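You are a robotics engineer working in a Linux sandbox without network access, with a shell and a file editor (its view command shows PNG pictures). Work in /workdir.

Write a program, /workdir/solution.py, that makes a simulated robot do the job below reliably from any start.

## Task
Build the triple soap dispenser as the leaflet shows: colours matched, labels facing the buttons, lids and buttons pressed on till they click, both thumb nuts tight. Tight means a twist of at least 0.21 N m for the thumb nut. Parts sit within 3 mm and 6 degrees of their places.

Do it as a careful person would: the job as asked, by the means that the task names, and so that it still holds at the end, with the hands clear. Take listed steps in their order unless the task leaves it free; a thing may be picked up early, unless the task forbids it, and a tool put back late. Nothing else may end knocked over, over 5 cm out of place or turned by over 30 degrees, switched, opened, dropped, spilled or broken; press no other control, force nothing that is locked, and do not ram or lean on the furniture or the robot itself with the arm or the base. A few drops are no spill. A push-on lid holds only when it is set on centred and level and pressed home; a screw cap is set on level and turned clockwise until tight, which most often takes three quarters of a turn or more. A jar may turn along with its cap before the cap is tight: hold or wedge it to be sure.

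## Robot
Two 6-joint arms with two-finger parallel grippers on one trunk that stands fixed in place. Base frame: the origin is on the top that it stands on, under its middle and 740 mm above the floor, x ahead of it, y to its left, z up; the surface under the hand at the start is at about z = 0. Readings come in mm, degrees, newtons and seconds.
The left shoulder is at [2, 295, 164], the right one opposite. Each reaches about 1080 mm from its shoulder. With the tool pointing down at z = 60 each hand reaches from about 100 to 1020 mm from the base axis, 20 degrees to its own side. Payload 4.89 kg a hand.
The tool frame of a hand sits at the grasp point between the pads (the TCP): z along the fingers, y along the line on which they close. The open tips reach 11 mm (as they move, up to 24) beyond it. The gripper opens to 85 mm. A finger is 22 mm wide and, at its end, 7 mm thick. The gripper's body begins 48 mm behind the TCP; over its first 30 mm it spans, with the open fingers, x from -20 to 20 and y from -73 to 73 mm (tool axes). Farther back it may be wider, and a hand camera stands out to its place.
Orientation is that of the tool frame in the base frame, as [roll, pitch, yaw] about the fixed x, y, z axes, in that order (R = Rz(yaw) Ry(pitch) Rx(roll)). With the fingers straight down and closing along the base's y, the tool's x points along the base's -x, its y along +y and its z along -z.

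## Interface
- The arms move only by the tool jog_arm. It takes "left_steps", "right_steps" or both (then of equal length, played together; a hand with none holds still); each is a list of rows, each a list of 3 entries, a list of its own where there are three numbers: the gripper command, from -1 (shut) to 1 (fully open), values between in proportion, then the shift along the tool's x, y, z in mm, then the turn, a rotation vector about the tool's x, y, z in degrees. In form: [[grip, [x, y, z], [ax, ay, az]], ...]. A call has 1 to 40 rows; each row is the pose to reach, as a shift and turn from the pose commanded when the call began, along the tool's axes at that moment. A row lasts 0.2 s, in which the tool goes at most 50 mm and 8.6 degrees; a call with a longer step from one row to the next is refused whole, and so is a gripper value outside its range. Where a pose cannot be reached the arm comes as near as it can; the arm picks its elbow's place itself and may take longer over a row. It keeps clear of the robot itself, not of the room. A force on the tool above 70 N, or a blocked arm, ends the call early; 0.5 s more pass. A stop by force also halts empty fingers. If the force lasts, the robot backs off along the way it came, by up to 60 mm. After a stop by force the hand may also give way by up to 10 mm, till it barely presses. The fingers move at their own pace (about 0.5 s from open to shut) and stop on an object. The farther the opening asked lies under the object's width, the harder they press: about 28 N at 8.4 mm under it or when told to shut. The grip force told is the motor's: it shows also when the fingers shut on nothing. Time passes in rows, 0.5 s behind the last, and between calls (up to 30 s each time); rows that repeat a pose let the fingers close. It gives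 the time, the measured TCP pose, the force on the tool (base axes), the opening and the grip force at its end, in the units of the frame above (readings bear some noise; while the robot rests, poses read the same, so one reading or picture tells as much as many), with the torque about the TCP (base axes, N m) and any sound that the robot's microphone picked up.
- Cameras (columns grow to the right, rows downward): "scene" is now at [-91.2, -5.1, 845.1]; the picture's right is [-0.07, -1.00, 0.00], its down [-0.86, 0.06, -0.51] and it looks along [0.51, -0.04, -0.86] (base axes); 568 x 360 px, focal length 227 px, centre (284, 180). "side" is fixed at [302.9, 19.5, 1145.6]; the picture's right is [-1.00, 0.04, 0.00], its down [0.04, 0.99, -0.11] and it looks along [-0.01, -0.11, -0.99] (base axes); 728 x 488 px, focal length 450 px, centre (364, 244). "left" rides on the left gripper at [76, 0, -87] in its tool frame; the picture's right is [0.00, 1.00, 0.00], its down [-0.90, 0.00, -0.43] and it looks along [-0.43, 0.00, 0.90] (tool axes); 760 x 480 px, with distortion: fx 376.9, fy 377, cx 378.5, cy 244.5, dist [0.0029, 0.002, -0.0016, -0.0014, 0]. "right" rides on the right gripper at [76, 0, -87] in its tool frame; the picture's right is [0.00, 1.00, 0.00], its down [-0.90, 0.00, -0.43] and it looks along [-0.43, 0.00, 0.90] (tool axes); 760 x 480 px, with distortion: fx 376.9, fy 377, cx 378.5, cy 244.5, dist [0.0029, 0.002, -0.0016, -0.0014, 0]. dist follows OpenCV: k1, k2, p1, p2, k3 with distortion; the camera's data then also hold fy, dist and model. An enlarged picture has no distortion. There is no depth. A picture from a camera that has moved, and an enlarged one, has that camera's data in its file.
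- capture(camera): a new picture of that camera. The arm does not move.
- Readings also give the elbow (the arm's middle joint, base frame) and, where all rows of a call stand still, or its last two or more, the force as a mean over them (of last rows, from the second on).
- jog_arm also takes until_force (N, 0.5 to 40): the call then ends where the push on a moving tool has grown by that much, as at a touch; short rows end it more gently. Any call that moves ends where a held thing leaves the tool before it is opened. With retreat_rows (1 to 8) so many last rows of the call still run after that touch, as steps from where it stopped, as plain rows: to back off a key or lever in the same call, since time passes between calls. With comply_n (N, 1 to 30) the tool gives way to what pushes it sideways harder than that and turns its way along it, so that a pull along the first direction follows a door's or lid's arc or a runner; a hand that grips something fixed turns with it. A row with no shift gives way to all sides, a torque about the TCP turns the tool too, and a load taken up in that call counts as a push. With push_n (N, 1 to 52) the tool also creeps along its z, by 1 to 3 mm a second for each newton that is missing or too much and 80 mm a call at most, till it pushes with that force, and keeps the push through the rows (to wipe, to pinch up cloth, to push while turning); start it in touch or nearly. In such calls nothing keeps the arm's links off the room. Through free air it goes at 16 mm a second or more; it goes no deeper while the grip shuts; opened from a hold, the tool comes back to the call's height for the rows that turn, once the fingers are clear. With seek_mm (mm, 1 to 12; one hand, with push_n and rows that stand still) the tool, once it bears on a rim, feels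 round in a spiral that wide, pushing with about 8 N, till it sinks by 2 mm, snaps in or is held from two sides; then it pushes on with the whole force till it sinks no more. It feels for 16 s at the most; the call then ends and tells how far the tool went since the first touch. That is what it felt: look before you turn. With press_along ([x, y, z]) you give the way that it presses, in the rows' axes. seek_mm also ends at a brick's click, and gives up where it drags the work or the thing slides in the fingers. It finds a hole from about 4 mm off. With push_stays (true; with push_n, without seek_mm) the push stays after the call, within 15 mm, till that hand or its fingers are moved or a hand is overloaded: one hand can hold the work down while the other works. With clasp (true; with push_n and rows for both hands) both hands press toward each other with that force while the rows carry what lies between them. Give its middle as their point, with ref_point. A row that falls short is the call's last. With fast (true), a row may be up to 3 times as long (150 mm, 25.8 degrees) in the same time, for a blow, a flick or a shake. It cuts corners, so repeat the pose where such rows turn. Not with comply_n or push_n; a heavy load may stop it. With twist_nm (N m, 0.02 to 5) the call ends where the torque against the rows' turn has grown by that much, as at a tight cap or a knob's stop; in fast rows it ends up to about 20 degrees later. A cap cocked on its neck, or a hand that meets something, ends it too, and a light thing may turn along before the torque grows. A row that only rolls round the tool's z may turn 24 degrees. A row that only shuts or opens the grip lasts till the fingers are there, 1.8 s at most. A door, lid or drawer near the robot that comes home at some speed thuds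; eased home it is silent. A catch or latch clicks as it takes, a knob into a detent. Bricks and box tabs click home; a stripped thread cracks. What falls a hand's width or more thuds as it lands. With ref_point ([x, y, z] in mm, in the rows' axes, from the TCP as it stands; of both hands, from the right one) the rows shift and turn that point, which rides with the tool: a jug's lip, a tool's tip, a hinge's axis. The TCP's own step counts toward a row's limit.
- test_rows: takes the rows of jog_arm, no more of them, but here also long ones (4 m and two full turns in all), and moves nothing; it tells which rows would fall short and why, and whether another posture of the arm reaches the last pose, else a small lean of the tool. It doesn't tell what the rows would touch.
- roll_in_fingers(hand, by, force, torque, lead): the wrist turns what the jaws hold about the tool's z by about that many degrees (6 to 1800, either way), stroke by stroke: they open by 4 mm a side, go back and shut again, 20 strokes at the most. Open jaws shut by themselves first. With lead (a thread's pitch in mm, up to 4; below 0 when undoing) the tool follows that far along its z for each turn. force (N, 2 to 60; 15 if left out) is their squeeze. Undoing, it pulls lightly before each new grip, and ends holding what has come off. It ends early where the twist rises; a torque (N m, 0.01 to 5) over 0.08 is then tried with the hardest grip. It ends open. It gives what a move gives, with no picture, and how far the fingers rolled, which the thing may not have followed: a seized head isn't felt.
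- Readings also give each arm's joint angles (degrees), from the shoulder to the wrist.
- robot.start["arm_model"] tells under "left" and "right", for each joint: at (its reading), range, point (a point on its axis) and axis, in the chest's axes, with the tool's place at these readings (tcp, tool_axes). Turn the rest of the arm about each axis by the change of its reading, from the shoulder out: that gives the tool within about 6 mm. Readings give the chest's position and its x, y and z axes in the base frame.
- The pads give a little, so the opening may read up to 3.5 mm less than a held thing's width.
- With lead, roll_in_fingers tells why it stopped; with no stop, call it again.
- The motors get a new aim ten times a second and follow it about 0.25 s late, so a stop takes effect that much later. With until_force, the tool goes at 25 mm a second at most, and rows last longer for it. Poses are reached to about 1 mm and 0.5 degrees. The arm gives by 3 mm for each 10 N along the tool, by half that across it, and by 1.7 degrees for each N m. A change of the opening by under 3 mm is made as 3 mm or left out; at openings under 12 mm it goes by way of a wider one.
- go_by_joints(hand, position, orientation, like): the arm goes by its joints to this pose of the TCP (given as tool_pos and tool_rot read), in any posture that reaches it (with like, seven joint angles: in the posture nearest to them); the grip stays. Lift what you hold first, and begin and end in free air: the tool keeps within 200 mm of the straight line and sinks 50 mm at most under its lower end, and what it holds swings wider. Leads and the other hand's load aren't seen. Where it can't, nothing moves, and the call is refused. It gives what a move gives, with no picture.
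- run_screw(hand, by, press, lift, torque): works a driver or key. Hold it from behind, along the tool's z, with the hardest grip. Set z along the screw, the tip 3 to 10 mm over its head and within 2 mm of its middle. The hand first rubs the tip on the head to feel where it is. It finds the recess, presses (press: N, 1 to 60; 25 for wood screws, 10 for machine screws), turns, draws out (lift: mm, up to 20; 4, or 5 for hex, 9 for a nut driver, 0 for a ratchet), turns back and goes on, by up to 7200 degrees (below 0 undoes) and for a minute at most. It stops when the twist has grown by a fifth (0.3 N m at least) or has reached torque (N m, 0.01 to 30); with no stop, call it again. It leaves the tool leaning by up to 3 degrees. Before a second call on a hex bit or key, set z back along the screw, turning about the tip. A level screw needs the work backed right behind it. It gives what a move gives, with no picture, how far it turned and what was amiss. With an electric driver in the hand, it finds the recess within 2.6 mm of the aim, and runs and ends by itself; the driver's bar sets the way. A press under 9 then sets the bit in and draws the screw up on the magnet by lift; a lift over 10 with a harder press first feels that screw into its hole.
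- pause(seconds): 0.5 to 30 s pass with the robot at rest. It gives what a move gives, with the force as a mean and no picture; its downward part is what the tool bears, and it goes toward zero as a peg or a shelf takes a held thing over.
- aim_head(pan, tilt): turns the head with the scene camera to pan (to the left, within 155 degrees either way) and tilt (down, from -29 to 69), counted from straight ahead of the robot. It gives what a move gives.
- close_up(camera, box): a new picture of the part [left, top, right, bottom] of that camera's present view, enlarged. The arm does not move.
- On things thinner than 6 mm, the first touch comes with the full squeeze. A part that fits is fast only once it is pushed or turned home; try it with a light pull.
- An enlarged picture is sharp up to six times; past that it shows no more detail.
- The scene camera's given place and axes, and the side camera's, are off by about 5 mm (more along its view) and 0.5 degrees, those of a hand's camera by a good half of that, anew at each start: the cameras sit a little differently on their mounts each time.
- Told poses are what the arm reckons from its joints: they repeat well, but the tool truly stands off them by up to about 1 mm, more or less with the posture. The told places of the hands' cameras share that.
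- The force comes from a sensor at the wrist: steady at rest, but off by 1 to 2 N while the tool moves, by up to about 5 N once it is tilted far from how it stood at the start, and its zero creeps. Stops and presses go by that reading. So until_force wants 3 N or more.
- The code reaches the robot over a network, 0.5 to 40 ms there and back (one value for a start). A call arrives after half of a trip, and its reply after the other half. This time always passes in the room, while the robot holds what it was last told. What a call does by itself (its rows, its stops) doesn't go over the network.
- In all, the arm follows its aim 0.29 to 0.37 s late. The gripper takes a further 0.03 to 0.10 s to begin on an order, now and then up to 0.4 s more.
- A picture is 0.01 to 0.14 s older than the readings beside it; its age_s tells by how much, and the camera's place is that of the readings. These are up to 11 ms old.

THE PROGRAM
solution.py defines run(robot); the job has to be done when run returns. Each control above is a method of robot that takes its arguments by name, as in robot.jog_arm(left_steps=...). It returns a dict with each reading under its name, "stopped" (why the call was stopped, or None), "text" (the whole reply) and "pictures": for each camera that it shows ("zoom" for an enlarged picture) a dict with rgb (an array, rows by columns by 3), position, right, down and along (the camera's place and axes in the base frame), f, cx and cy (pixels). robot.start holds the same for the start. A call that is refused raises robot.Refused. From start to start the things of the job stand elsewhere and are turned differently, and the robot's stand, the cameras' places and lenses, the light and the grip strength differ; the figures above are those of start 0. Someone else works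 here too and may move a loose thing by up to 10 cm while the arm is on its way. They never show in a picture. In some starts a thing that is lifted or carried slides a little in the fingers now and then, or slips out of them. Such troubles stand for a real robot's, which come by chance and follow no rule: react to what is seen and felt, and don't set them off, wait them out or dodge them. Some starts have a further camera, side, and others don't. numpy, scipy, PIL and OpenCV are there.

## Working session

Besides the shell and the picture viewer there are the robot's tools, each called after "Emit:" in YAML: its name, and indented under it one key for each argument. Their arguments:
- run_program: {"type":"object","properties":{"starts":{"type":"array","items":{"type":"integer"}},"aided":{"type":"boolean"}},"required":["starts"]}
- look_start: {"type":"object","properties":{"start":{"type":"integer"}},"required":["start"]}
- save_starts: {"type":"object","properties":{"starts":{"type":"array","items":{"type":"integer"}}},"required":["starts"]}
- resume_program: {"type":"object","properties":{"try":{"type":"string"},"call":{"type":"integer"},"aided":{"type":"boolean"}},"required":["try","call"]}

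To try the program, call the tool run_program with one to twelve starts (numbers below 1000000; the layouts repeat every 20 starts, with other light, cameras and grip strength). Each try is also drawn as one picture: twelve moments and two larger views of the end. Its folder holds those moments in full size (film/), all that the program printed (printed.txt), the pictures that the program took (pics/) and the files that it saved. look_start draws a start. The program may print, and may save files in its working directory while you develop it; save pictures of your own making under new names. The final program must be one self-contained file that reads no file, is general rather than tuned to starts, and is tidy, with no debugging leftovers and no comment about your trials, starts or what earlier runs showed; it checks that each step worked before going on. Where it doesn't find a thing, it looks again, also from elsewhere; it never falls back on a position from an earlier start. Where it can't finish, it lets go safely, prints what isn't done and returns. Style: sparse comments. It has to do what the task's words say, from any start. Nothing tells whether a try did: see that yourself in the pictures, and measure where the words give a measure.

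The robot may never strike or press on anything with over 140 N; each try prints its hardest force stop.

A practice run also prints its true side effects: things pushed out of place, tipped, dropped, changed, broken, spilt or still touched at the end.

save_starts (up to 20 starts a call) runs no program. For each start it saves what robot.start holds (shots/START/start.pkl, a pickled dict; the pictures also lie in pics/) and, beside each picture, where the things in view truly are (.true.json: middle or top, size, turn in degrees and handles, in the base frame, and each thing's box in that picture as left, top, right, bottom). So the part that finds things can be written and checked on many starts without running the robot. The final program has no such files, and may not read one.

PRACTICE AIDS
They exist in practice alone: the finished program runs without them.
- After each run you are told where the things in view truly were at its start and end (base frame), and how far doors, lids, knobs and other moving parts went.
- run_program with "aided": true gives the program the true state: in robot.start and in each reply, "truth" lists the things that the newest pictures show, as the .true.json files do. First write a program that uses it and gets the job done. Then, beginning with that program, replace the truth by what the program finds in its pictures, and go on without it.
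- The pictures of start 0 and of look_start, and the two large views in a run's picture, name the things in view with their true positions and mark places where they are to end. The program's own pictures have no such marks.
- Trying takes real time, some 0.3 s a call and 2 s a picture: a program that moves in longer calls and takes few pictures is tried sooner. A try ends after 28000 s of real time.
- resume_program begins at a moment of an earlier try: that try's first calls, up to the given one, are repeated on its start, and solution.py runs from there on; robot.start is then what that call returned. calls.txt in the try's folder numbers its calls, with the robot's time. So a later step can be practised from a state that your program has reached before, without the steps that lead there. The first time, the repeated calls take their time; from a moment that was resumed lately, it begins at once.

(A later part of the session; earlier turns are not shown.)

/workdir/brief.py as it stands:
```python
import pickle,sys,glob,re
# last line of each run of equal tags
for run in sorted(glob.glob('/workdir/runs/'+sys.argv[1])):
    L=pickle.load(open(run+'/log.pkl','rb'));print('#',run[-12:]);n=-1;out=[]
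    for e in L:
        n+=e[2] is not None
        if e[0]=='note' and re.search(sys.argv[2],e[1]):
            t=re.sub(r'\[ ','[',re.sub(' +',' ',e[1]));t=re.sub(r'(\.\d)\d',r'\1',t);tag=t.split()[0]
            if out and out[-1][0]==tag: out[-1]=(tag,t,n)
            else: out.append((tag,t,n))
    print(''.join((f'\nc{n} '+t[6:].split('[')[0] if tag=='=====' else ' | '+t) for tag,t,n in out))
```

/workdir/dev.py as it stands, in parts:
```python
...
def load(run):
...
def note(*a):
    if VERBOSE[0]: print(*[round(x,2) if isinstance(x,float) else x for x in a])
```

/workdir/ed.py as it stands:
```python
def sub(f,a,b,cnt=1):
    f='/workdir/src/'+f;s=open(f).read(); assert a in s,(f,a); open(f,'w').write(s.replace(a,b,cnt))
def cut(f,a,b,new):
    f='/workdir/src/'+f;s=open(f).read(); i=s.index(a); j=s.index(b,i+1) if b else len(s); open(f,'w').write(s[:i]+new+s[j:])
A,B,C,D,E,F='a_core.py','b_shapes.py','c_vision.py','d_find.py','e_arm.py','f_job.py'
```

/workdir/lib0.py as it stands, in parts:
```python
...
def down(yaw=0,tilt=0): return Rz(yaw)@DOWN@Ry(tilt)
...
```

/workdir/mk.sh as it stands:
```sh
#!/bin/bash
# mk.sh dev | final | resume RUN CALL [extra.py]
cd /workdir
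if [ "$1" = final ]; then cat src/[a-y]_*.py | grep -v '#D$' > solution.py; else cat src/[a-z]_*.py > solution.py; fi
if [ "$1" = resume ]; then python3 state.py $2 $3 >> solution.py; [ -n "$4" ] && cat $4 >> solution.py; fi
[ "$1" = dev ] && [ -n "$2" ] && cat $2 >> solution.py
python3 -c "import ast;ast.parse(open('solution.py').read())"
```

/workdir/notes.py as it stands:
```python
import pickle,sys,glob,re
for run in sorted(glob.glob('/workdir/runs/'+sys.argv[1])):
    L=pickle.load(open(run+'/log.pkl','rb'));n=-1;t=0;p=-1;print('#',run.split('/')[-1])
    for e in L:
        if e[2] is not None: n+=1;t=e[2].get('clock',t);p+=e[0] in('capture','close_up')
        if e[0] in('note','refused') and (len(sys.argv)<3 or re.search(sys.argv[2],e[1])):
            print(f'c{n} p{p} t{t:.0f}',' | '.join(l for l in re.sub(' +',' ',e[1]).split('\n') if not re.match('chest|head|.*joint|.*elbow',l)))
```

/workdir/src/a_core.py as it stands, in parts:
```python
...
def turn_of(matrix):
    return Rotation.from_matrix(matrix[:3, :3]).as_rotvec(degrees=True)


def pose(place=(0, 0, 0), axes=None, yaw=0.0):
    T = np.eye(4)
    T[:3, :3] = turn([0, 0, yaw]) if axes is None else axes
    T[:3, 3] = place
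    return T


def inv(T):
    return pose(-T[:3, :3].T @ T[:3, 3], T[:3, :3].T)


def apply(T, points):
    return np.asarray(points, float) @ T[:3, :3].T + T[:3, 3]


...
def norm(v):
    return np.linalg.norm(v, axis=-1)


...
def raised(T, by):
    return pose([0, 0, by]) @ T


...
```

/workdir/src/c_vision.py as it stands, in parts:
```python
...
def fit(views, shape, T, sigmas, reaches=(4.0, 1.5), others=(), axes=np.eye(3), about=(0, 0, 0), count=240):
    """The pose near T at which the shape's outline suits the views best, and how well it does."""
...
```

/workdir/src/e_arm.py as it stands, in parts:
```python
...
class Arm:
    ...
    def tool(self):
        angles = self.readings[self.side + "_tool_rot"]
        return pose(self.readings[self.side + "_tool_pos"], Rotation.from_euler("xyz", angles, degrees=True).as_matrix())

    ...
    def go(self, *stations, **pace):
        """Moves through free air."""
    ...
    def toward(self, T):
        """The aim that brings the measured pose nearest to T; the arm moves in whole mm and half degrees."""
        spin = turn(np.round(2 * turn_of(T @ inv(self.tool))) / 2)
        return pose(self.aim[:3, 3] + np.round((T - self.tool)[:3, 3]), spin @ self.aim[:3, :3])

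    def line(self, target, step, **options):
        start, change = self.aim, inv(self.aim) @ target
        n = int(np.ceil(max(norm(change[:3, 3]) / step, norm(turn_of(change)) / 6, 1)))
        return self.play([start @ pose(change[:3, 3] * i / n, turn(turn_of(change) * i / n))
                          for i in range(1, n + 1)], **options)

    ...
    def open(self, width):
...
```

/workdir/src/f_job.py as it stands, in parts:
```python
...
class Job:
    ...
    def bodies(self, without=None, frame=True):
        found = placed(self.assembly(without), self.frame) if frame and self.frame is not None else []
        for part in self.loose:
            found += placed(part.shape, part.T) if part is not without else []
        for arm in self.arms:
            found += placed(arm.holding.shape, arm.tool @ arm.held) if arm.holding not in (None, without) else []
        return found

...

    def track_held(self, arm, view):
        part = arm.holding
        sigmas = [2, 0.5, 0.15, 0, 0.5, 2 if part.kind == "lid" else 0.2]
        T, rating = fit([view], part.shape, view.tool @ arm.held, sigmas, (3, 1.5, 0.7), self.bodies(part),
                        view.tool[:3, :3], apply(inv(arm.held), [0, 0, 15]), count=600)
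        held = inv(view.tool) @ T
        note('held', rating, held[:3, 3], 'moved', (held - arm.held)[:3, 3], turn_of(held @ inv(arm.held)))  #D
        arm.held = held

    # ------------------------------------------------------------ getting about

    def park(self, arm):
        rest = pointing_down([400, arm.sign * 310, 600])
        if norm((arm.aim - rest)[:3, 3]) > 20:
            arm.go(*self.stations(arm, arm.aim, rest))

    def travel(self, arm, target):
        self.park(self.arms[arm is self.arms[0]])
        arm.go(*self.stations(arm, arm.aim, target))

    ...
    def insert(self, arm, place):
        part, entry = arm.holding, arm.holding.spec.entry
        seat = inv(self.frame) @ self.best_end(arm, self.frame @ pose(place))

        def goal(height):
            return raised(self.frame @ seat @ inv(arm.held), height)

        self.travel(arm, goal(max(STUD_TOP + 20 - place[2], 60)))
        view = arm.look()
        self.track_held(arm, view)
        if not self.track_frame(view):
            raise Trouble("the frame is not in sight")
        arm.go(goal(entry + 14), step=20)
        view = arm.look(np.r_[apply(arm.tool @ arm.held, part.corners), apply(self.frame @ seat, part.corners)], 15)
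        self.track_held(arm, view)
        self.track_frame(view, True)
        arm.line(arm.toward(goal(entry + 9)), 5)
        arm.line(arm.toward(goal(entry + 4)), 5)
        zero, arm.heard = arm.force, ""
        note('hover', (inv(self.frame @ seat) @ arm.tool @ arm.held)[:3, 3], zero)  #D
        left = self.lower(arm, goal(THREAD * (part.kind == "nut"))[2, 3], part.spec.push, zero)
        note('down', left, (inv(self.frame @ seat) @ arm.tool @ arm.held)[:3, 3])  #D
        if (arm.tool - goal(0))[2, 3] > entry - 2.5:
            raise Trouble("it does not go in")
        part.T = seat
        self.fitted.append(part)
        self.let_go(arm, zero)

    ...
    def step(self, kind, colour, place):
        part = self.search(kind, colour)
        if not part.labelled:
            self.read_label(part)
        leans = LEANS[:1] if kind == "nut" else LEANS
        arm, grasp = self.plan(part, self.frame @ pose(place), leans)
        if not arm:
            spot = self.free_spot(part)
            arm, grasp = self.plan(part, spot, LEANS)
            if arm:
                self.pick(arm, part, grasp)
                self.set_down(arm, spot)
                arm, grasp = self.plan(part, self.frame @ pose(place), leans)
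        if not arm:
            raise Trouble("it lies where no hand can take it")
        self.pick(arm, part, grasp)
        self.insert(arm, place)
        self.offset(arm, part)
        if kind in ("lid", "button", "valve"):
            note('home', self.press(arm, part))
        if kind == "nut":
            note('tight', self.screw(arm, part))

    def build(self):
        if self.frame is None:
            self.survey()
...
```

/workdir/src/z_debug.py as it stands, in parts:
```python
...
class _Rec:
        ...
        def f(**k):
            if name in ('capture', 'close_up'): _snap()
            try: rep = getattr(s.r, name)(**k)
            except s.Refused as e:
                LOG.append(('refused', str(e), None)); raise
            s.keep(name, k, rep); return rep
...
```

```bash
cd /workdir && python3 notes.py 015_start100 | tail -36 | cut -c1-150; python3 notes.py 015_start105 | tail -32 | cut -c1-150; python3 brief.py 015_start115 '=====|down|offset|home|tight|twist|TROU'
```

```text
c246 p50 t340 hover [-0.21 -0.11 23.3 ] [-0.5 -0.3 11. ]
c247 p50 t342 touch 23.28 [ 0.6 -0.4 -10. ]
c248 p50 t342 more 23.28 [ 1.3 -0.5 -4.7] 1
c249 p50 t343 more 23.18 [-0.9 0.3 2.2] 2
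c250 p50 t344 more 23.18 [-1.7 -0.5 6.5] 3
c251 p50 t345 more 23.08 [0.5 0.5 8.2] 4
c252 p50 t346 more 23.08 [-2.8 -0.3 8.5] 5
c253 p50 t347 more 23.08 [-0.9 -2.6 6.3] 6
c254 p50 t348 more 23.08 [ 1.7 -1.4 7.6] 7
c255 p50 t349 more 23.08 [2.6 0.8 7.6] 8
c256 p50 t350 more 22.88 [2.3 2.8 8.4] 9
c257 p50 t351 more 22.88 [-0.4 1.9 7.1] 10
c258 p50 t352 more 22.88 [-4.6 -1.2 7. ] 11
c259 p50 t352 more 23.08 [-1.9 -4.7 7.6] 12
c260 p50 t353 more 23.18 [ 4.4 -4.5 6.1] 13
c261 p50 t354 more 22.98 [4.4 1.1 6.7] 14
c262 p50 t355 more 22.78 [2.6 3.6 8. ] 15
c263 p50 t356 more 22.48 [-1.8 2.3 6.4] 0
c264 p50 t357 more 22.48 [-1.6 2.3 8.9] 1
c265 p50 t358 more 22.58 [ 0. -0.5 6.2] 2
c266 p50 t359 more 22.48 [-1.1 1.2 8.8] 3
c267 p50 t360 more 22.58 [-0.5 -0.6 8.6] 4
c268 p50 t361 more 22.68 [-3.5 -0.2 8.8] 5
c269 p50 t362 more 22.68 [-1.3 -3. 8.6] 6
c270 p50 t362 more 22.58 [ 1.3 -1.6 7.9] 7
c271 p50 t363 more 22.58 [2.3 0.2 7.7] 8
c272 p50 t364 more 22.58 [1.7 2.3 8.7] 9
c273 p50 t365 more 22.48 [-0.1 1.8 8.6] 10
c274 p50 t366 more 22.28 [-5.2 -1. 8.6] 11
c275 p50 t367 more 22.48 [-2.4 -5.1 8.4] 12
c276 p50 t368 more 22.58 [ 2.9 -3.7 7.1] 13
c277 p50 t369 more 22.58 [4.7 1.4 7.4] 14
c278 p50 t370 more 22.28 [2.9 3.5 7.8] 15
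c279 p50 t370 more 21.88 [-3.2 3.1 6.3] 16
c279 p50 t370 down 21.88 [-3.56 -0.59 21.94]
c279 p50 t370 TROUBLE it does not go in
c405 p82 t568 hover [-0.17 0.81 9.99] [0.2 0. 0.5]
c406 p82 t570 touch 0.88 [0.2 0.2 1. ]
c406 p82 t570 down 0.88 [-0.14 0.71 0.89]
c410 p83 t574 offset 0.91 [-0.19 1.04 0.75]
c413 p83 t578 top [0.85 0.43 0.48] 0.00
c414 p83 t579 press 0.38 7.10 
c415 p83 t580 press 0.28 14.60 
c416 p83 t581 press 0.08 21.50 
c417 p83 t582 press -0.72 26.30 snap
c418 p83 t583 home True
c418 p83 t583 ===== button yellow [-70.0, -47.2, 78.0]
c423 p83 t583 plan right 15 10.58 -29.96 8.60
c429 p85 t592 seen button yellow 0.00 [ 295.62 -432.48 3.67] 92.59 moved [0. 0. 0.]
c429 p85 t592 TROUBLE it is not where it was
c429 p85 t592 ===== button yellow [-70.0, -47.2, 78.0]
c433 p86 t598 found button yellow 0.59 [ 353.12 -424.54 4.01] True
c434 p87 t598 seen button yellow 0.58 [ 353.09 -424.86 4. ] 89.23 moved [-0.04 -0.31 -0. ]
c435 p87 t598 plan right 0 49.82 -27.72 15.17
c441 p89 t606 seen button yellow 0.34 [ 351.55 -427.15 4. ] 91.71 moved [-1.54 -2.29 -0. ]
c441 p89 t606 TROUBLE it is not where it was
c441 p89 t606 ===== button yellow [-70.0, -47.2, 78.0]
c444 p90 t611 found button yellow 0.57 [ 353.25 -424.4 4.01] True
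c445 p91 t611 seen button yellow 0.58 [ 353.07 -424.71 4. ] 89.21 moved [-0.19 -0.31 -0.01]
c446 p91 t611 plan right 0 49.79 -27.67 15.25
c452 p93 t619 seen button yellow 0.37 [ 351.66 -427.27 4. ] 91.67 moved [-1.41 -2.56 -0. ]
c452 p93 t619 TROUBLE it is not where it was
c452 p93 t619 ===== button yellow [-70.0, -47.2, 78.0]
c455 p94 t624 found button yellow 0.58 [ 353.14 -424.41 4.01] True
c456 p95 t624 seen button yellow 0.59 [ 353. -424.59 4. ] 89.19 moved [-0.14 -0.18 -0. ]
c457 p95 t624 plan right 0 49.76 -27.63 15.33
c463 p97 t632 seen button yellow 0.40 [ 351.31 -427. 4. ] 89.15 moved [-1.69 -2.42 -0. ]
c463 p97 t632 TROUBLE it is not where it was
# 015_start115

c19 nozzle None  | down 0.0 [-0.1 0.2 0.0] | offset 0.8 [-0.1 0.1 0.5]
c46 nozzle None  | down -0.3 [0.3 -0.0 -0.4] | offset 0.8 [-0.1 -0.0 0.0]
c72 nozzle None  | down 0.0 [0.0 0.6 0.0] | offset 0.9 [-0.1 -0.1 0.2]
c98 valve None  | down 0.6 [0.7 -1.0 0.6] | offset 0.7 [-1.2 -1.3 5.6] | home True
c137 valve None  | down 0.3 [1.1 -0.3 0.3] | offset 0.7 [-1.1 0.9 5.5 ] | home True
c177 valve None  | down 0.5 [0.4 -0.8 0.5] | offset 0.7 [-0.8 0.8 8.8] | home True
c218 tank yellow  | down -0.0 [0.2 -0.5 -0.0] | offset 0.7 [0.1 0.6 0.4]
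c248 tank red  | down 0.2 [0.0 -0.4 0.2] | offset 0.8 [0.4 0.3 0.2]
c278 tank blue  | down 0.1 [0.0 0.2 0.1] | offset 0.7 [-0.2 -0.1 0.2]
c307 lid yellow  | down 1.2 [0.1 0.2 1.2] | offset 0.9 [-0.3 0.8 1.1] | home True
c341 lid red  | down 1.2 [-0.4 0.6 1.2] | offset 0.9 [-0.1 0.9 1.3] | home True
c375 lid blue  | down 1.1 [-0.6 -0.2 1.1] | offset 0.9 [-0.1 -0.7 1.0] | home True
c409 button yellow  | down -0.0 [-0.4 -0.0 0.0] | offset 0.9 [-0.0 0.0 0.1] | home True
c447 button red  | down 0.0 [-0.4 -0.2 0.1 ] | offset 0.8 [-0.0 -0.2 1.0] | home True
c480 button blue  | down 0.7 [-0.1 -0.7 0.7] | offset 0.8 [-0.7 0.2 0.7] | home True
c521 bar None  | down -0.9 [-0.6 0.3 -1.0] | offset 0.9 [-0.2 -0.5 -0.5]
c549 nut None  | down -2.6 [-0.0 0.0 9.3] | offset 0.7 [-2.3 0. 1.6] | twist 0.4  | tight True
c675 nut None  | down -2.9 [-0.2 0.2 9.0] | offset 0.7 [-1.1 0.1 0.5] | twist 0.3  | tight True
```

```bash
cd /workdir && cat > hist.py <<'E'
# hist.py RUN NAME FROM TO [side]: truth of the thing of that name nearest the tool, in tool axes
from dev import *
L=pickle.load(open(glob.glob('/workdir/runs/'+sys.argv[1])[0]+'/log.pkl','rb'));n=-1;acc={};last=None
side=sys.argv[5]
for e in L:
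    if e[2] is None:
        if e[0]=='note' and int(sys.argv[3])<=n<=int(sys.argv[4]): print('    ',' '.join(e[1].split())[:130])
        continue
    n+=1;acc.update(e[2])
    if int(sys.argv[3])<=n<=int(sys.argv[4]) and 'truth' in e[2]:
        T=pose(acc[side+'_tool_pos'],Rotation.from_euler('xyz',acc[side+'_tool_rot'],degrees=True).as_matrix())
        ts=[t for t in e[2]['truth'] if sys.argv[2] in t['name']]
        if not ts or e[0] in('pause','test_rows'): continue
        t=min(ts,key=lambda t:norm(t['centre']-T[:3,3]))
        print(n,e[0],acc['clock'],T[:3,3],acc[side+'_opening'],t['centre'],t['yaw'],t['tilt'],np.round(apply(inv(T),t['centre']),1),(e[2].get('stopped') or '')[:60],e[2].get('heard',''))
E
python3 hist.py 015_start100 'soap tank' 228 247 left; python3 - <<'E'
import pickle
L=pickle.load(open('/workdir/runs/015_start105/log.pkl','rb'));n=-1;last=None;acc={}
for e in L:
    if e[2] is None: continue
    n+=1;acc.update(e[2])
    b=[(t['centre'],t['yaw'],t['tilt']) for t in e[2].get('truth',[]) if 'button' in t['name'] and t['centre'][1]<-400]
    if b and b!=last: print(n,e[0],acc['clock'],b,acc['right_tool_pos'],acc['right_tool_rot'],e[2].get('heard'));last=b
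E
```

```text
228 capture 313.4 [470.1 226.1 245.6] 66.0 [470.0, 227.0, 40.0] -88.0 0 [ -0.5   0.1 205.6]  
229 jog_arm 315.7 [470.2 226.  132.7] 66.0 [470.0, 227.0, 40.0] -88.0 0 [-1.   0.5 92.7]  
231 close_up 316.7 [470.  226.1 132.6] 66.0 [470.0, 227.0, 40.0] -88.0 0 [-0.9  0.3 92.6]  
     seen tank yellow 0.69 [470.06 226.64 4.54] -88.23 moved [-0.59 -0.39 0.33]
232 jog_arm 318.0 [470.5 227.8 105.6] 66.0 [470.0, 227.0, 40.0] -88.0 0 [ 0.8  0.6 65.6]  
233 jog_arm 320.5 [470.4 227.8  72.5] 66.0 [470.0, 227.0, 40.0] -88.0 0 [ 0.8  0.5 32.5]  
234 jog_arm 322.3 [470.3 227.8  72.6] 51.9 [471.0, 227.0, 40.0] -88.0 0 [ 0.8 -0.6 32.6]  
     grip 51.90 [0.24 1.16 0.34]
235 jog_arm 324.2 [470.3 227.7 132.3] 51.9 [470.0, 227.0, 100.0] -88.0 0 [ 0.7  0.4 32.3]  
237 close_up 325.2 [470.4 227.7 132.3] 51.9 [470.0, 227.0, 100.0] -88.0 0 [ 0.7  0.5 32.3]  
     held 0.75 [ 1.02 0.01 68.15] moved [-0.13 0.01 0.1 ] [-0. 0.61 0.11]
238 jog_arm 331.8 [ 372.2 -105.9  283. ] 51.9 [372.0, -106.0, 239.0] 103.0 2 [ 0.6 -0.2 44. ]  
239 jog_arm 332.9 [ 364.9 -129.6  283. ] 51.9 [365.0, -129.0, 239.0] 92.0 1 [ 0.9  0.  44. ]  
241 capture 333.9 [ 365.  -129.6  282.9] 51.9 [365.0, -129.0, 238.0] 92.0 1 [ 1.  -0.1 44.9]  
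     held 0.30 [ 4.13 -1.75 68.19] moved [ 3.11 -1.77 0.03] [-0. -0.28 -0.12]
     frame False 0.80 [364.13 -58.81 0.36] 91.69 moved [0.34 0.07 0.39]
242 jog_arm 336.6 [ 367.5 -133.   174.3] 51.9 [368.0, -132.0, 130.0] 92.0 1 [ 1.4  0.5 44.3]  
244 close_up 337.6 [ 367.5 -133.   174.3] 51.9 [368.0, -132.0, 130.0] 92.0 1 [ 1.4  0.5 44.3]  
     held 0.28 [ 4.15 -3.18 68.28] moved [ 0.02 -1.43 0.09] [ 0. -0.54 -0.09]
     frame True 0.73 [364.03 -58.87 0.06] 91.66 moved [-0.1 -0.06 -0.3 ]
245 jog_arm 339.3 [ 369.2 -133.3  169.8] 51.9 [369.0, -132.0, 125.0] 91.0 1 [ 1.2 -0.3 44.8]  
246 jog_arm 340.4 [ 369.7 -133.6  169.6] 51.9 [370.0, -132.0, 125.0] 91.0 0 [ 1.3  0.5 44.6]  
     hover [-0.21 -0.11 23.3 ] [-0.5 -0.3 11. ]
247 jog_arm 341.6 [ 369.7 -133.4  169.6] 51.9 [370.0, -132.0, 125.0] 91.0 1 [ 1.2  0.6 44.6] stopped in row 3 (left hand): the force on the tool changed  
     touch 23.28 [ 0.6 -0.4 -10. ]
0 start 0.0 [([295.0, -433.0, 17.0], -88.0, 0)] [649.7, -340.3, 284.3] [-180.0, 0.0, 180.0] None
427 jog_arm 591.3 [([301.0, -432.0, 17.0], -88.0, 0)] [297.9, -432.7, 95.8] [-179.9, -15.0, -177.5] None
428 pause 592.3 [([357.0, -429.0, 11.0], -91.0, 90)] [297.7, -432.6, 95.8] [-179.9, -15.0, -177.5] None
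```

```bash
cd /workdir && python3 - <<'E'
from ed import *
cut(F,'    def track_held(','    # ------------------------------------------------------------ getting about','''    def track_held(self, arm, view):
        """Corrects the pose of the part in the fingers, where it may have slid down."""
        part, others = arm.holding, self.bodies(arm.holding)
        spin = 2 if part.kind == "lid" else 0.2

        def attempt(drop, sigmas):
            return fit([view], part.shape, raised(view.tool @ arm.held, -drop), sigmas, (3, 1.5, 0.7), others,
                       view.tool[:3, :3], apply(inv(arm.held), [0, 0, 15]), count=600)

        T, rating = attempt(0, [2, 0.5, 0.15, 0, 0.5, spin])
        slid = max((attempt(drop, [0.3, 0.3, 4, 0, 0.5, spin]) for drop in range(-12, 25, 4)), key=lambda f: f[1])
        note('slid', slid[1] - rating, (slid[0] - view.tool @ arm.held)[:3, 3])  #D
        if slid[1] > rating + 0.06:
            T, rating = slid
        held = inv(view.tool) @ T
        note('held', rating, held[:3, 3], 'moved', (held - arm.held)[:3, 3], turn_of(held @ inv(arm.held)))  #D
        arm.held = held

''')
sub(F,'''        arm.line(arm.toward(goal(entry + 9)), 5)
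        arm.line(arm.toward(goal(entry + 4)), 5)
        zero, arm.heard = arm.force, ""
''','''        zero, arm.heard = arm.force, ""
        arm.line(arm.toward(goal(entry + 9)), 5)
        arm.line(arm.toward(goal(entry + 4)), 5)
''')
sub(F,'''        self.insert(arm, place)
''','''        try:
            self.insert(arm, place)
        except Trouble as trouble:
            note('TROUBLE', trouble)
            if arm.opening < part.spec.width - 4:
                raise
            arm.go(raised(arm.aim, 40))
            self.insert(arm, place)
''')
E
./mk.sh dev; cat > ev.py <<'E'
# ev.py RUNGLOB : troubles and slides
import pickle,sys,glob,re,numpy as np
for run in sorted(glob.glob('/workdir/runs/'+sys.argv[1])):
    L=pickle.load(open(run+'/log.pkl','rb'));n=-1;p=-1;print('#',run.split('/')[-1]);step=''
    for e in L:
        if e[2] is not None:
            n+=1;p+=e[0] in('capture','close_up')
            if e[2].get('heard') and 'snap' not in e[2]['heard']: print(f' c{n} {step} heard',e[2]['heard'])
        if e[0]!='note': continue
        t=' '.join(e[1].replace('[',' ').replace(']',' ').split());w=t.split()
        if w[0]=='=====': step=' '.join(w[1:3]).replace(' None','')
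        if w[0] in('TROUBLE','CRASH','gone','move') or (w[0]=='slid' and float(w[1])>.06) or (w[0] in('home','tight') and w[1]!='True') or (w[0] in('held','offset') and float(w[1])<.5): print(f' c{n} p{p} {step}:',t[-600:] if w[0]=='CRASH' else t[:150])
E
```

```text
(no output)
```

Emit:
run_program:
  starts: [101,102,103,104,106,107,108,109,110]
  aided: true

```text
start 101: the program ran to its end; ended at 176 s after 125 calls; force stops 0; side effects: dispenser valve0 is still touched; picture: runs/016_start101/film.png
truly, at the start (base frame, mm): dispenser frame middle [345.0, -36.0, 97.0], turned -14.0 degrees; dispenser nozzle middle [374.0, 414.0, 26.0], turned -93.0 degrees; rubber valve middle [289.0, 418.0, 20.0], turned -93.0 degrees; soap tank middle [469.0, 323.0, 40.0], turned -93.0 degrees; dispenser nozzle middle [370.0, 328.0, 26.0], turned -93.0 degrees; rubber valve middle [285.0, 332.0, 20.0], turned -93.0 degrees; soap tank middle [465.0, 237.0, 40.0], turned -93.0 degrees; dispenser nozzle middle [365.0, 242.0, 26.0], turned -93.0 degrees; rubber valve middle [280.0, 246.0, 20.0], turned -93.0 degrees; soap tank middle [474.0, 409.0, 40.0], turned -93.0 degrees; lock bar middle [487.0, -344.0, 17.0], turned -88.0 degrees; tank lid middle [415.0, -433.0, 16.0], turned -88.0 degrees; push button middle [338.0, -437.0, 17.0], turned -88.0 degrees; tank lid middle [408.0, -262.0, 16.0], turned -88.0 degrees; push button middle [335.0, -351.0, 17.0], turned -88.0 degrees; tank lid middle [412.0, -347.0, 16.0], turned -88.0 degrees
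truly, at the end (base frame, mm): dispenser frame middle [345.0, -36.0, 97.0], turned -14.0 degrees; dispenser nozzle middle [277.0, -19.0, 72.0], turned 89.0 degrees; rubber valve middle [289.0, 418.0, 310.0], turned -93.0 degrees; soap tank middle [469.0, 323.0, 40.0], turned -93.0 degrees; dispenser nozzle middle [345.0, -36.0, 72.0], turned -167.0 degrees; rubber valve middle [285.0, 332.0, 20.0], turned -93.0 degrees; soap tank middle [465.0, 237.0, 40.0], turned -93.0 degrees; dispenser nozzle middle [412.0, -54.0, 72.0], turned -138.0 degrees; rubber valve middle [280.0, 246.0, 20.0], turned -93.0 degrees; soap tank middle [474.0, 409.0, 40.0], turned -93.0 degrees; lock bar middle [487.0, -344.0, 17.0], turned -88.0 degrees; tank lid middle [415.0, -433.0, 16.0], turned -88.0 degrees; push button middle [338.0, -437.0, 17.0], turned -88.0 degrees; tank lid middle [408.0, -262.0, 16.0], turned -88.0 degrees; push button middle [335.0, -351.0, 17.0], turned -88.0 degrees; tank lid middle [412.0, -347.0, 16.0], turned -88.0 degrees
valve None the hand has no room to put it there
real 201 cpu 30

start 102: the program ran to its end; ended at 1164 s after 841 calls; force stops 0; side effects: none; picture: runs/016_start102/film.png
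truly, at the start (base frame, mm): dispenser frame middle [334.0, 3.0, 97.0], turned 103.0 degrees; dispenser nozzle middle [358.0, 387.0, 26.0], turned -89.0 degrees; rubber valve middle [273.0, 385.0, 20.0], turned -89.0 degrees; soap tank middle [460.0, 303.0, 40.0], turned -89.0 degrees; dispenser nozzle middle [360.0, 301.0, 26.0], turned -89.0 degrees; rubber valve middle [275.0, 299.0, 20.0], turned -89.0 degrees; soap tank middle [461.0, 217.0, 40.0], turned -89.0 degrees; dispenser nozzle middle [361.0, 215.0, 26.0], turned -89.0 degrees; soap tank middle [458.0, 389.0, 40.0], turned -89.0 degrees; lock bar middle [461.0, -317.0, 17.0], turned -93.0 degrees; tank lid middle [381.0, -399.0, 16.0], turned -93.0 degrees; push button middle [304.0, -395.0, 17.0], turned -93.0 degrees; tank lid middle [390.0, -227.0, 16.0], turned -93.0 degrees; push button middle [309.0, -309.0, 17.0], turned -93.0 degrees; tank lid middle [386.0, -313.0, 16.0], turned -93.0 degrees; push button middle [313.0, -223.0, 17.0], turned -93.0 degrees
truly, at the end (base frame, mm): dispenser frame middle [333.0, 3.0, 97.0], turned 103.0 degrees; soap tank middle [349.0, -66.0, 114.0], turned 104.0 degrees; dispenser nozzle middle [316.0, 71.0, 72.0], turned -121.0 degrees; rubber valve middle [333.0, 4.0, 91.0], turned -107.0 degrees; soap tank middle [334.0, 3.0, 114.0], turned 103.0 degrees; dispenser nozzle middle [333.0, 3.0, 72.0], turned -107.0 degrees; rubber valve middle [316.0, 71.0, 92.0], turned -1.0 degrees; soap tank middle [317.0, 71.0, 114.0], turned 103.0 degrees; lock bar middle [334.0, 3.0, 173.0], turned -77.0 degrees; tank lid middle [349.0, -66.0, 156.0], turned 14.0 degrees; push button middle [395.0, -55.0, 91.0], turned 103.0 degrees; tank lid middle [334.0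, 3.0, 156.0], turned -77.0 degrees; push button middle [379.0, 13.0, 91.0], turned 103.0 degrees; tank lid middle [317.0, 71.0, 156.0], turned 13.0 degrees; push button middle [363.0, 82.0, 91.0], turned -77.0 degrees; thumb nut middle [308.0, 112.0, 185.0], turned 2.0 degrees
real 1380 cpu 139

start 103: the program ran to its end; ended at 632 s after 474 calls; force stops 0; side effects: none; picture: runs/016_start103/film.png
truly, at the start (base frame, mm): dispenser frame middle [370.0, 19.0, 97.0], turned 33.0 degrees; dispenser nozzle middle [359.0, 389.0, 26.0], turned -93.0 degrees; rubber valve middle [274.0, 394.0, 20.0], turned -93.0 degrees; soap tank middle [454.0, 298.0, 40.0], turned -93.0 degrees; dispenser nozzle middle [354.0, 303.0, 26.0], turned -93.0 degrees; rubber valve middle [270.0, 308.0, 20.0], turned -93.0 degrees; soap tank middle [450.0, 212.0, 40.0], turned -93.0 degrees; dispenser nozzle middle [350.0, 218.0, 26.0], turned -93.0 degrees; rubber valve middle [265.0, 222.0, 20.0], turned -93.0 degrees; soap tank middle [459.0, 384.0, 40.0], turned -93.0 degrees; lock bar middle [481.0, -290.0, 17.0], turned -82.0 degrees; tank lid middle [418.0, -385.0, 16.0], turned -82.0 degrees; push button middle [342.0, -395.0, 17.0], turned -82.0 degrees; tank lid middle [396.0, -214.0, 16.0], turned -82.0 degrees; push button middle [331.0, -310.0, 17.0], turned -82.0 degrees; tank lid middle [407.0, -300.0, 16.0], turned -82.0 degrees
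truly, at the end (base frame, mm): dispenser frame middle [370.0, 19.0, 97.0], turned 33.0 degrees; rubber valve middle [429.0, 56.0, 91.0], turned 150.0 degrees; soap tank middle [311.0, -20.0, 114.0], turned 33.0 degrees; dispenser nozzle middle [428.0, 57.0, 72.0], turned -112.0 degrees; rubber valve middle [311.0, -20.0, 92.0], turned 164.0 degrees; soap tank middle [370.0, 19.0, 114.0], turned 33.0 degrees; dispenser nozzle middle [369.0, 19.0, 72.0], turned -91.0 degrees; rubber valve middle [370.0, 18.0, 92.0], turned -119.0 degrees; soap tank middle [428.0, 57.0, 114.0], turned 33.0 degrees; lock bar middle [481.0, -290.0, 17.0], turned -82.0 degrees; tank lid middle [311.0, -20.0, 156.0], turned -57.0 degrees; push button middle [414.0, -364.0, 11.0], turned -79.0 degrees; tank lid middle [370.0, 19.0, 156.0], turned -57.0 degrees; push button middle [331.0, -310.0, 17.0], turned -82.0 degrees; tank lid middle [428.0, 57.0, 156.0], turned -57.0 degrees; push button middle [319.0, -225.0, 17.0], turned -82.0 degrees
button yellow it is not where it was
button yellow it is not where it was
button yellow it is not where it was
button yellow it is not where it was
real 751 cpu 91

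start 104: the program ran to its end; ended at 743 s after 531 calls; force stops 0; side effects: dispenser button red is still touched; picture: runs/016_start104/film.png
truly, at the start (base frame, mm): dispenser frame middle [416.0, -34.0, 97.0], turned -95.0 degrees; dispenser nozzle middle [353.0, 373.0, 26.0], turned -100.0 degrees; rubber valve middle [270.0, 387.0, 20.0], turned -100.0 degrees; soap tank middle [437.0, 270.0, 40.0], turned -100.0 degrees; dispenser nozzle middle [338.0, 288.0, 26.0], turned -100.0 degrees; rubber valve middle [255.0, 303.0, 20.0], turned -100.0 degrees; soap tank middle [422.0, 186.0, 40.0], turned -100.0 degrees; dispenser nozzle middle [323.0, 203.0, 26.0], turned -100.0 degrees; rubber valve middle [240.0, 218.0, 20.0], turned -100.0 degrees; soap tank middle [452.0, 355.0, 40.0], turned -100.0 degrees; lock bar middle [472.0, -384.0, 17.0], turned -100.0 degrees; tank lid middle [384.0, -456.0, 16.0], turned -100.0 degrees; push button middle [308.0, -443.0, 17.0], turned -100.0 degrees; tank lid middle [413.0, -286.0, 16.0], turned -100.0 degrees; push button middle [322.0, -358.0, 17.0], turned -100.0 degrees; tank lid middle [398.0, -371.0, 16.0], turned -100.0 degrees
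truly, at the end (base frame, mm): dispenser frame middle [416.0, -34.0, 97.0], turned -95.0 degrees; dispenser nozzle middle [422.0, 36.0, 72.0], turned -159.0 degrees; rubber valve middle [416.0, -34.0, 91.0], turned -121.0 degrees; soap tank middle [422.0, 36.0, 114.0], turned -95.0 degrees; dispenser nozzle middle [409.0, -104.0, 72.0], turned -60.0 degrees; rubber valve middle [422.0, 36.0, 92.0], turned 169.0 degrees; soap tank middle [416.0, -35.0, 114.0], turned -95.0 degrees; dispenser nozzle middle [416.0, -34.0, 72.0], turned -136.0 degrees; rubber valve middle [410.0, -104.0, 92.0], turned -60.0 degrees; soap tank middle [410.0, -104.0, 114.0], turned -95.0 degrees; lock bar middle [472.0, -384.0, 17.0], turned -100.0 degrees; tank lid middle [422.0, 36.0, 156.0], turned -5.0 degrees; push button middle [375.0, 40.0, 91.0], turned -95.0 degrees; tank lid middle [416.0, -35.0, 156.0], turned -94.0 degrees; push button middle [377.0, -33.0, 325.0], turned -94.0 degrees; tank lid middle [410.0, -104.0, 156.0], turned -5.0 degrees
tank blue it is not where it was
button red the hand has no room to put it there
real 858 cpu 105

start 106: the program ran to its end; ended at 1182 s after 809 calls; force stops 0; side effects: none; picture: runs/016_start106/film.png
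truly, at the start (base frame, mm): dispenser frame middle [356.0, -60.0, 97.0], turned 85.0 degrees; dispenser nozzle middle [302.0, 359.0, 26.0], turned -95.0 degrees; rubber valve middle [218.0, 366.0, 20.0], turned -95.0 degrees; soap tank middle [394.0, 264.0, 40.0], turned -95.0 degrees; dispenser nozzle middle [295.0, 273.0, 26.0], turned -95.0 degrees; rubber valve middle [210.0, 281.0, 20.0], turned -95.0 degrees; soap tank middle [387.0, 179.0, 40.0], turned -95.0 degrees; dispenser nozzle middle [287.0, 187.0, 26.0], turned -95.0 degrees; rubber valve middle [203.0, 195.0, 20.0], turned -95.0 degrees; soap tank middle [402.0, 350.0, 40.0], turned -95.0 degrees; lock bar middle [429.0, -347.0, 17.0], turned -87.0 degrees; tank lid middle [359.0, -437.0, 16.0], turned -87.0 degrees; push button middle [283.0, -441.0, 17.0], turned -87.0 degrees; tank lid middle [350.0, -265.0, 16.0], turned -87.0 degrees; push button middle [278.0, -355.0, 17.0], turned -87.0 degrees; tank lid middle [355.0, -351.0, 16.0], turned -87.0 degrees
truly, at the end (base frame, mm): dispenser frame middle [356.0, -60.0, 97.0], turned 85.0 degrees; dispenser nozzle middle [356.0, -60.0, 72.0], turned 179.0 degrees; rubber valve middle [356.0, -60.0, 92.0], turned -101.0 degrees; soap tank middle [351.0, -129.0, 114.0], turned 85.0 degrees; dispenser nozzle middle [362.0, 10.0, 72.0], turned -146.0 degrees; rubber valve middle [350.0, -130.0, 92.0], turned -2.0 degrees; soap tank middle [356.0, -60.0, 114.0], turned 85.0 degrees; dispenser nozzle middle [350.0, -129.0, 72.0], turned -129.0 degrees; rubber valve middle [362.0, 10.0, 92.0], turned 170.0 degrees; soap tank middle [362.0, 9.0, 114.0], turned 85.0 degrees; lock bar middle [357.0, -61.0, 173.0], turned -95.0 degrees; tank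 lid middle [351.0, -129.0, 156.0], turned -5.0 degrees; push button middle [397.0, -133.0, 91.0], turned -95.0 degrees; tank lid middle [356.0, -60.0, 156.0], turned -95.0 degrees; push button middle [403.0, -64.0, 91.0], turned -95.0 degrees; tank lid middle [362.0, 9.0, 156.0], turned -5.0 degrees
tank red it is not where it was
real 1472 cpu 142

start 107: the program ran to its end; ended at 875 s after 625 calls; force stops 0; side effects: dispenser bar is still touched; picture: runs/016_start107/film.png
truly, at the start (base frame, mm): dispenser frame middle [324.0, -25.0, 97.0], turned 172.0 degrees; dispenser nozzle middle [291.0, 375.0, 26.0], turned -87.0 degrees; rubber valve middle [206.0, 371.0, 20.0], turned -87.0 degrees; soap tank middle [396.0, 295.0, 40.0], turned -87.0 degrees; dispenser nozzle middle [296.0, 290.0, 26.0], turned -87.0 degrees; rubber valve middle [211.0, 285.0, 20.0], turned -87.0 degrees; soap tank middle [401.0, 209.0, 40.0], turned -87.0 degrees; dispenser nozzle middle [301.0, 204.0, 26.0], turned -87.0 degrees; rubber valve middle [216.0, 199.0, 20.0], turned -87.0 degrees; soap tank middle [391.0, 381.0, 40.0], turned -87.0 degrees; lock bar middle [438.0, -301.0, 17.0], turned -91.0 degrees; tank lid middle [362.0, -386.0, 16.0], turned -91.0 degrees; push button middle [285.0, -386.0, 17.0], turned -91.0 degrees; tank lid middle [364.0, -214.0, 16.0], turned -91.0 degrees; push button middle [286.0, -300.0, 17.0], turned -91.0 degrees; tank lid middle [363.0, -300.0, 16.0], turned -91.0 degrees
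truly, at the end (base frame, mm): dispenser frame middle [325.0, -25.0, 97.0], turned 172.0 degrees; dispenser nozzle middle [394.0, -35.0, 72.0], turned 160.0 degrees; rubber valve middle [255.0, -16.0, 91.0], turned -81.0 degrees; soap tank middle [394.0, -34.0, 114.0], turned 173.0 degrees; dispenser nozzle middle [255.0, -16.0, 72.0], turned -140.0 degrees; rubber valve middle [325.0, -25.0, 92.0], turned -94.0 degrees; soap tank middle [325.0, -26.0, 114.0], turned 172.0 degrees; dispenser nozzle middle [324.0, -25.0, 72.0], turned -124.0 degrees; rubber valve middle [394.0, -35.0, 92.0], turned 100.0 degrees; soap tank middle [255.0, -16.0, 114.0], turned 173.0 degrees; lock bar middle [331.0, -28.0, 325.0], turned -7.0 degrees; tank lid middle [394.0, -34.0, 156.0], turned -97.0 degrees; push button middle [400.0, 12.0, 91.0], turned -8.0 degrees; tank lid middle [325.0, -26.0, 156.0], turned -97.0 degrees; push button middle [331.0, 21.0, 91.0], turned 173.0 degrees; tank lid middle [255.0, -16.0, 156.0], turned -97.0 degrees
bar None it does not go in
real 1036 cpu 118

start 108: the program ran to its end; ended at 1116 s after 795 calls; force stops 0; side effects: none; picture: runs/016_start108/film.png
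truly, at the start (base frame, mm): dispenser frame middle [350.0, -31.0, 97.0], turned -159.0 degrees; dispenser nozzle middle [353.0, 348.0, 26.0], turned -94.0 degrees; rubber valve middle [268.0, 355.0, 20.0], turned -94.0 degrees; soap tank middle [446.0, 255.0, 40.0], turned -94.0 degrees; dispenser nozzle middle [346.0, 263.0, 26.0], turned -94.0 degrees; rubber valve middle [261.0, 269.0, 20.0], turned -94.0 degrees; soap tank middle [439.0, 169.0, 40.0], turned -94.0 degrees; dispenser nozzle middle [339.0, 177.0, 26.0], turned -94.0 degrees; rubber valve middle [255.0, 183.0, 20.0], turned -94.0 degrees; soap tank middle [452.0, 341.0, 40.0], turned -94.0 degrees; lock bar middle [464.0, -297.0, 17.0], turned -86.0 degrees; tank lid middle [395.0, -388.0, 16.0], turned -86.0 degrees; push button middle [318.0, -393.0, 17.0], turned -86.0 degrees; tank lid middle [383.0, -216.0, 16.0], turned -86.0 degrees; push button middle [313.0, -307.0, 17.0], turned -86.0 degrees; tank lid middle [389.0, -302.0, 16.0], turned -86.0 degrees
truly, at the end (base frame, mm): dispenser frame middle [350.0, -31.0, 97.0], turned -159.0 degrees; dispenser nozzle middle [350.0, -30.0, 72.0], turned -132.0 degrees; rubber valve middle [415.0, -6.0, 92.0], turned 166.0 degrees; soap tank middle [416.0, -6.0, 114.0], turned -159.0 degrees; dispenser nozzle middle [284.0, -55.0, 72.0], turned 151.0 degrees; rubber valve middle [350.0, -31.0, 92.0], turned -135.0 degrees; soap tank middle [350.0, -30.0, 114.0], turned -159.0 degrees; dispenser nozzle middle [415.0, -6.0, 72.0], turned -104.0 degrees; rubber valve middle [284.0, -56.0, 92.0], turned 167.0 degrees; soap tank middle [285.0, -55.0, 114.0], turned -159.0 degrees; lock bar middle [351.0, -30.0, 173.0], turned 21.0 degrees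; tank lid middle [416.0, -6.0, 156.0], turned -69.0 degrees; push button middle [399.0, 38.0, 91.0], turned -159.0 degrees; tank lid middle [350.0, -30.0, 156.0], turned -69.0 degrees; push button middle [333.0, 13.0, 91.0], turned -159.0 degrees; tank lid middle [285.0, -55.0, 156.0], turned -69.0 degrees
tank yellow it is not where it was
nut None it lies where no hand can take it
nut None it lies where no hand can take it
nut None it lies where no hand can take it
nut None it lies where no hand can take it
real 1286 cpu 142

start 109: the program ran to its end; ended at 147 s after 104 calls; force stops 0; side effects: dispenser nozzle1 is still touched; picture: runs/016_start109/film.png
truly, at the start (base frame, mm): dispenser frame middle [368.0, -38.0, 97.0], turned 34.0 degrees; dispenser nozzle middle [369.0, 369.0, 26.0], turned -100.0 degrees; rubber valve middle [286.0, 383.0, 20.0], turned -100.0 degrees; soap tank middle [453.0, 267.0, 40.0], turned -100.0 degrees; dispenser nozzle middle [355.0, 284.0, 26.0], turned -100.0 degrees; rubber valve middle [271.0, 299.0, 20.0], turned -100.0 degrees; soap tank middle [438.0, 182.0, 40.0], turned -100.0 degrees; dispenser nozzle middle [340.0, 199.0, 26.0], turned -100.0 degrees; rubber valve middle [256.0, 214.0, 20.0], turned -100.0 degrees; soap tank middle [468.0, 352.0, 40.0], turned -100.0 degrees; lock bar middle [456.0, -336.0, 17.0], turned -87.0 degrees; tank lid middle [385.0, -426.0, 16.0], turned -87.0 degrees; push button middle [308.0, -429.0, 17.0], turned -87.0 degrees; tank lid middle [377.0, -254.0, 16.0], turned -87.0 degrees; push button middle [304.0, -343.0, 17.0], turned -87.0 degrees; tank lid middle [381.0, -340.0, 16.0], turned -87.0 degrees
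truly, at the end (base frame, mm): dispenser frame middle [368.0, -38.0, 97.0], turned 34.0 degrees; dispenser nozzle middle [309.0, -77.0, 72.0], turned -124.0 degrees; rubber valve middle [286.0, 384.0, 20.0], turned -100.0 degrees; soap tank middle [453.0, 268.0, 40.0], turned -100.0 degrees; dispenser nozzle middle [354.0, 287.0, 304.0], turned -100.0 degrees; rubber valve middle [271.0, 300.0, 20.0], turned -100.0 degrees; soap tank middle [438.0, 183.0, 40.0], turned -100.0 degrees; dispenser nozzle middle [368.0, -37.0, 72.0], turned -139.0 degrees; rubber valve middle [256.0, 215.0, 20.0], turned -100.0 degrees; soap tank middle [468.0, 352.0, 40.0], turned -100.0 degrees; lock bar middle [456.0, -336.0, 17.0], turned -87.0 degrees; tank lid middle [385.0, -426.0, 16.0], turned -87.0 degrees; push button middle [308.0, -429.0, 17.0], turned -87.0 degrees; tank lid middle [377.0, -254.0, 16.0], turned -87.0 degrees; push button middle [304.0, -343.0, 17.0], turned -87.0 degrees; tank lid middle [381.0, -340.0, 16.0], turned -87.0 degrees
nozzle None the hand has no room to put it there
real 162 cpu 24

start 110: the program ran to its end; ended at 1207 s after 807 calls; force stops 0; side effects: none; picture: runs/016_start110/film.png
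truly, at the start (base frame, mm): dispenser frame middle [297.0, -18.0, 97.0], turned -169.0 degrees; dispenser nozzle middle [291.0, 426.0, 26.0], turned -95.0 degrees; rubber valve middle [206.0, 433.0, 20.0], turned -95.0 degrees; soap tank middle [383.0, 331.0, 40.0], turned -95.0 degrees; dispenser nozzle middle [283.0, 340.0, 26.0], turned -95.0 degrees; rubber valve middle [198.0, 347.0, 20.0], turned -95.0 degrees; soap tank middle [375.0, 245.0, 40.0], turned -95.0 degrees; dispenser nozzle middle [276.0, 254.0, 26.0], turned -95.0 degrees; rubber valve middle [191.0, 262.0, 20.0], turned -95.0 degrees; soap tank middle [390.0, 417.0, 40.0], turned -95.0 degrees; lock bar middle [413.0, -311.0, 17.0], turned -90.0 degrees; tank lid middle [337.0, -397.0, 16.0], turned -90.0 degrees; push button middle [260.0, -396.0, 17.0], turned -90.0 degrees; tank lid middle [338.0, -225.0, 16.0], turned -90.0 degrees; push button middle [261.0, -310.0, 17.0], turned -90.0 degrees; tank lid middle [338.0, -311.0, 16.0], turned -90.0 degrees
truly, at the end (base frame, mm): dispenser frame middle [297.0, -18.0, 97.0], turned -169.0 degrees; soap tank middle [366.0, -5.0, 114.0], turned -169.0 degrees; dispenser nozzle middle [296.0, -17.0, 72.0], turned -146.0 degrees; rubber valve middle [228.0, -31.0, 92.0], turned -71.0 degrees; soap tank middle [296.0, -18.0, 114.0], turned -169.0 degrees; dispenser nozzle middle [228.0, -31.0, 72.0], turned 155.0 degrees; rubber valve middle [366.0, -5.0, 92.0], turned -160.0 degrees; soap tank middle [228.0, -31.0, 114.0], turned -169.0 degrees; lock bar middle [297.0, -18.0, 173.0], turned 11.0 degrees; tank lid middle [366.0, -5.0, 156.0], turned -79.0 degrees; push button middle [357.0, 41.0, 91.0], turned 11.0 degrees; tank lid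 middle [296.0, -18.0, 156.0], turned -79.0 degrees; push button middle [288.0, 28.0, 91.0], turned 11.0 degrees; tank lid middle [228.0, -31.0, 156.0], turned -79.0 degrees; push button middle [219.0, 15.0, 91.0], turned -169.0 degrees; thumb nut middle [187.0, -39.0, 185.0], turned -44.0 degrees
real 1450 cpu 136
```

```bash
cd /workdir && python3 ev.py '016*'
```

```text
# 016_start101
 c119 p31 valve: TROUBLE the hand has no room to put it there
 c120 p31 valve: TROUBLE the hand has no room to put it there
# 016_start102
 c327 p63 tank blue: slid 0.40 0.01 -0.04 -3.98
 c523 p96 button red: slid 0.08 -0.9 0.59 -4.39
 c563 p102 button blue: slid 0.07 -0.61 -0.12 -3.46
# 016_start103
 c34 p10 nozzle: slid 0.08 -0.11 -0.13 1.72
 c37 p11 nozzle: slid 0.14 0.05 -0.23 -2.01
 c442 p83 button yellow: TROUBLE it is not where it was
 c454 p86 button yellow: TROUBLE it is not where it was
 c464 p89 button yellow: TROUBLE it is not where it was
 c474 p92 button yellow: TROUBLE it is not where it was
# 016_start104
 c160 p34 valve: slid 0.09 0.11 -0.13 -2.56
 c200 p40 valve: slid 0.11 0.73 -0.12 -3.79
 c298 p60 tank blue: TROUBLE it is not where it was
 c332 p70 tank blue: held 0.45 -0.7 0.14 67.61 moved -0.04 0. -0.04 -0. -0.14 0.06
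 c498 p100 button red: slid 0.11 -8.4 0.82 13.67
 c524 p100 button red: TROUBLE it does not go in
 c526 p100 button red: TROUBLE the hand has no room to put it there
# 016_start106
 c239 p47 tank yellow: slid 0.43 0.04 -0.22 -4.34
 c261 p52 tank red: TROUBLE it is not where it was
 c317 p66 tank blue: held 0.45 0.22 0.18 67.45 moved 0.07 0.07 -0.05 0. 0.06 0.06
 c444 p90 button yellow: held 0.45 -0.77 0.13 34.63 moved -1.03 -0.01 0.15 0. -2.17 -0.31
 c479 p95 button red: slid 0.07 0.6 0.21 -2.03
 c482 p96 button red: held 0.43 -0.99 -0.1 34.66 moved -0.61 0.03 0.12 -0. -1.04 -0.13
# 016_start107
 c315 p63 tank blue: held 0.49 -0.17 -0.09 68.14 moved -0.19 -0.03 0. 0. -0.31 -0.
 c497 p92 button red: slid 0.08 -0.63 -0.82 -0.87
 c538 p98 button blue: slid 0.07 -0.3 -0.79 -0.77
 c594 p105 bar: TROUBLE it does not go in
 c620 p107 bar: TROUBLE it does not go in
# 016_start108
 c241 p47 tank yellow: TROUBLE it is not where it was
 c502 p101 button red: slid 0.07 0.46 -0.27 -1.13
 c716 p124 nut: TROUBLE it lies where no hand can take it
 c743 p127 nut: TROUBLE it lies where no hand can take it
 c769 p130 nut: TROUBLE it lies where no hand can take it
 c795 p133 nut: TROUBLE it lies where no hand can take it
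# 016_start109
 c32 p10 nozzle: held 0.48 0.2 0.14 57.07 moved -0.8 0.14 0.06 0. -0.47 0.01
 c35 p11 nozzle: held 0.46 -0.15 0.08 57.04 moved -0.35 -0.06 -0.02 -0. 0.03 -0.
 c98 p24 nozzle: TROUBLE the hand has no room to put it there
 c99 p24 nozzle: TROUBLE the hand has no room to put it there
# 016_start110
 c59 p17 nozzle: slid 0.15 0.41 -0.2 -2.73
 c305 p64 tank blue: held 0.43 0.44 -0.1 68.14 moved -0.1 -0.01 -0. -0. -0.28 -0.05
 c467 p93 button red: slid 0.09 -0.37 0.72 -5.11
 c470 p94 button red: slid 0.24 0.3 -1.41 3.2
```

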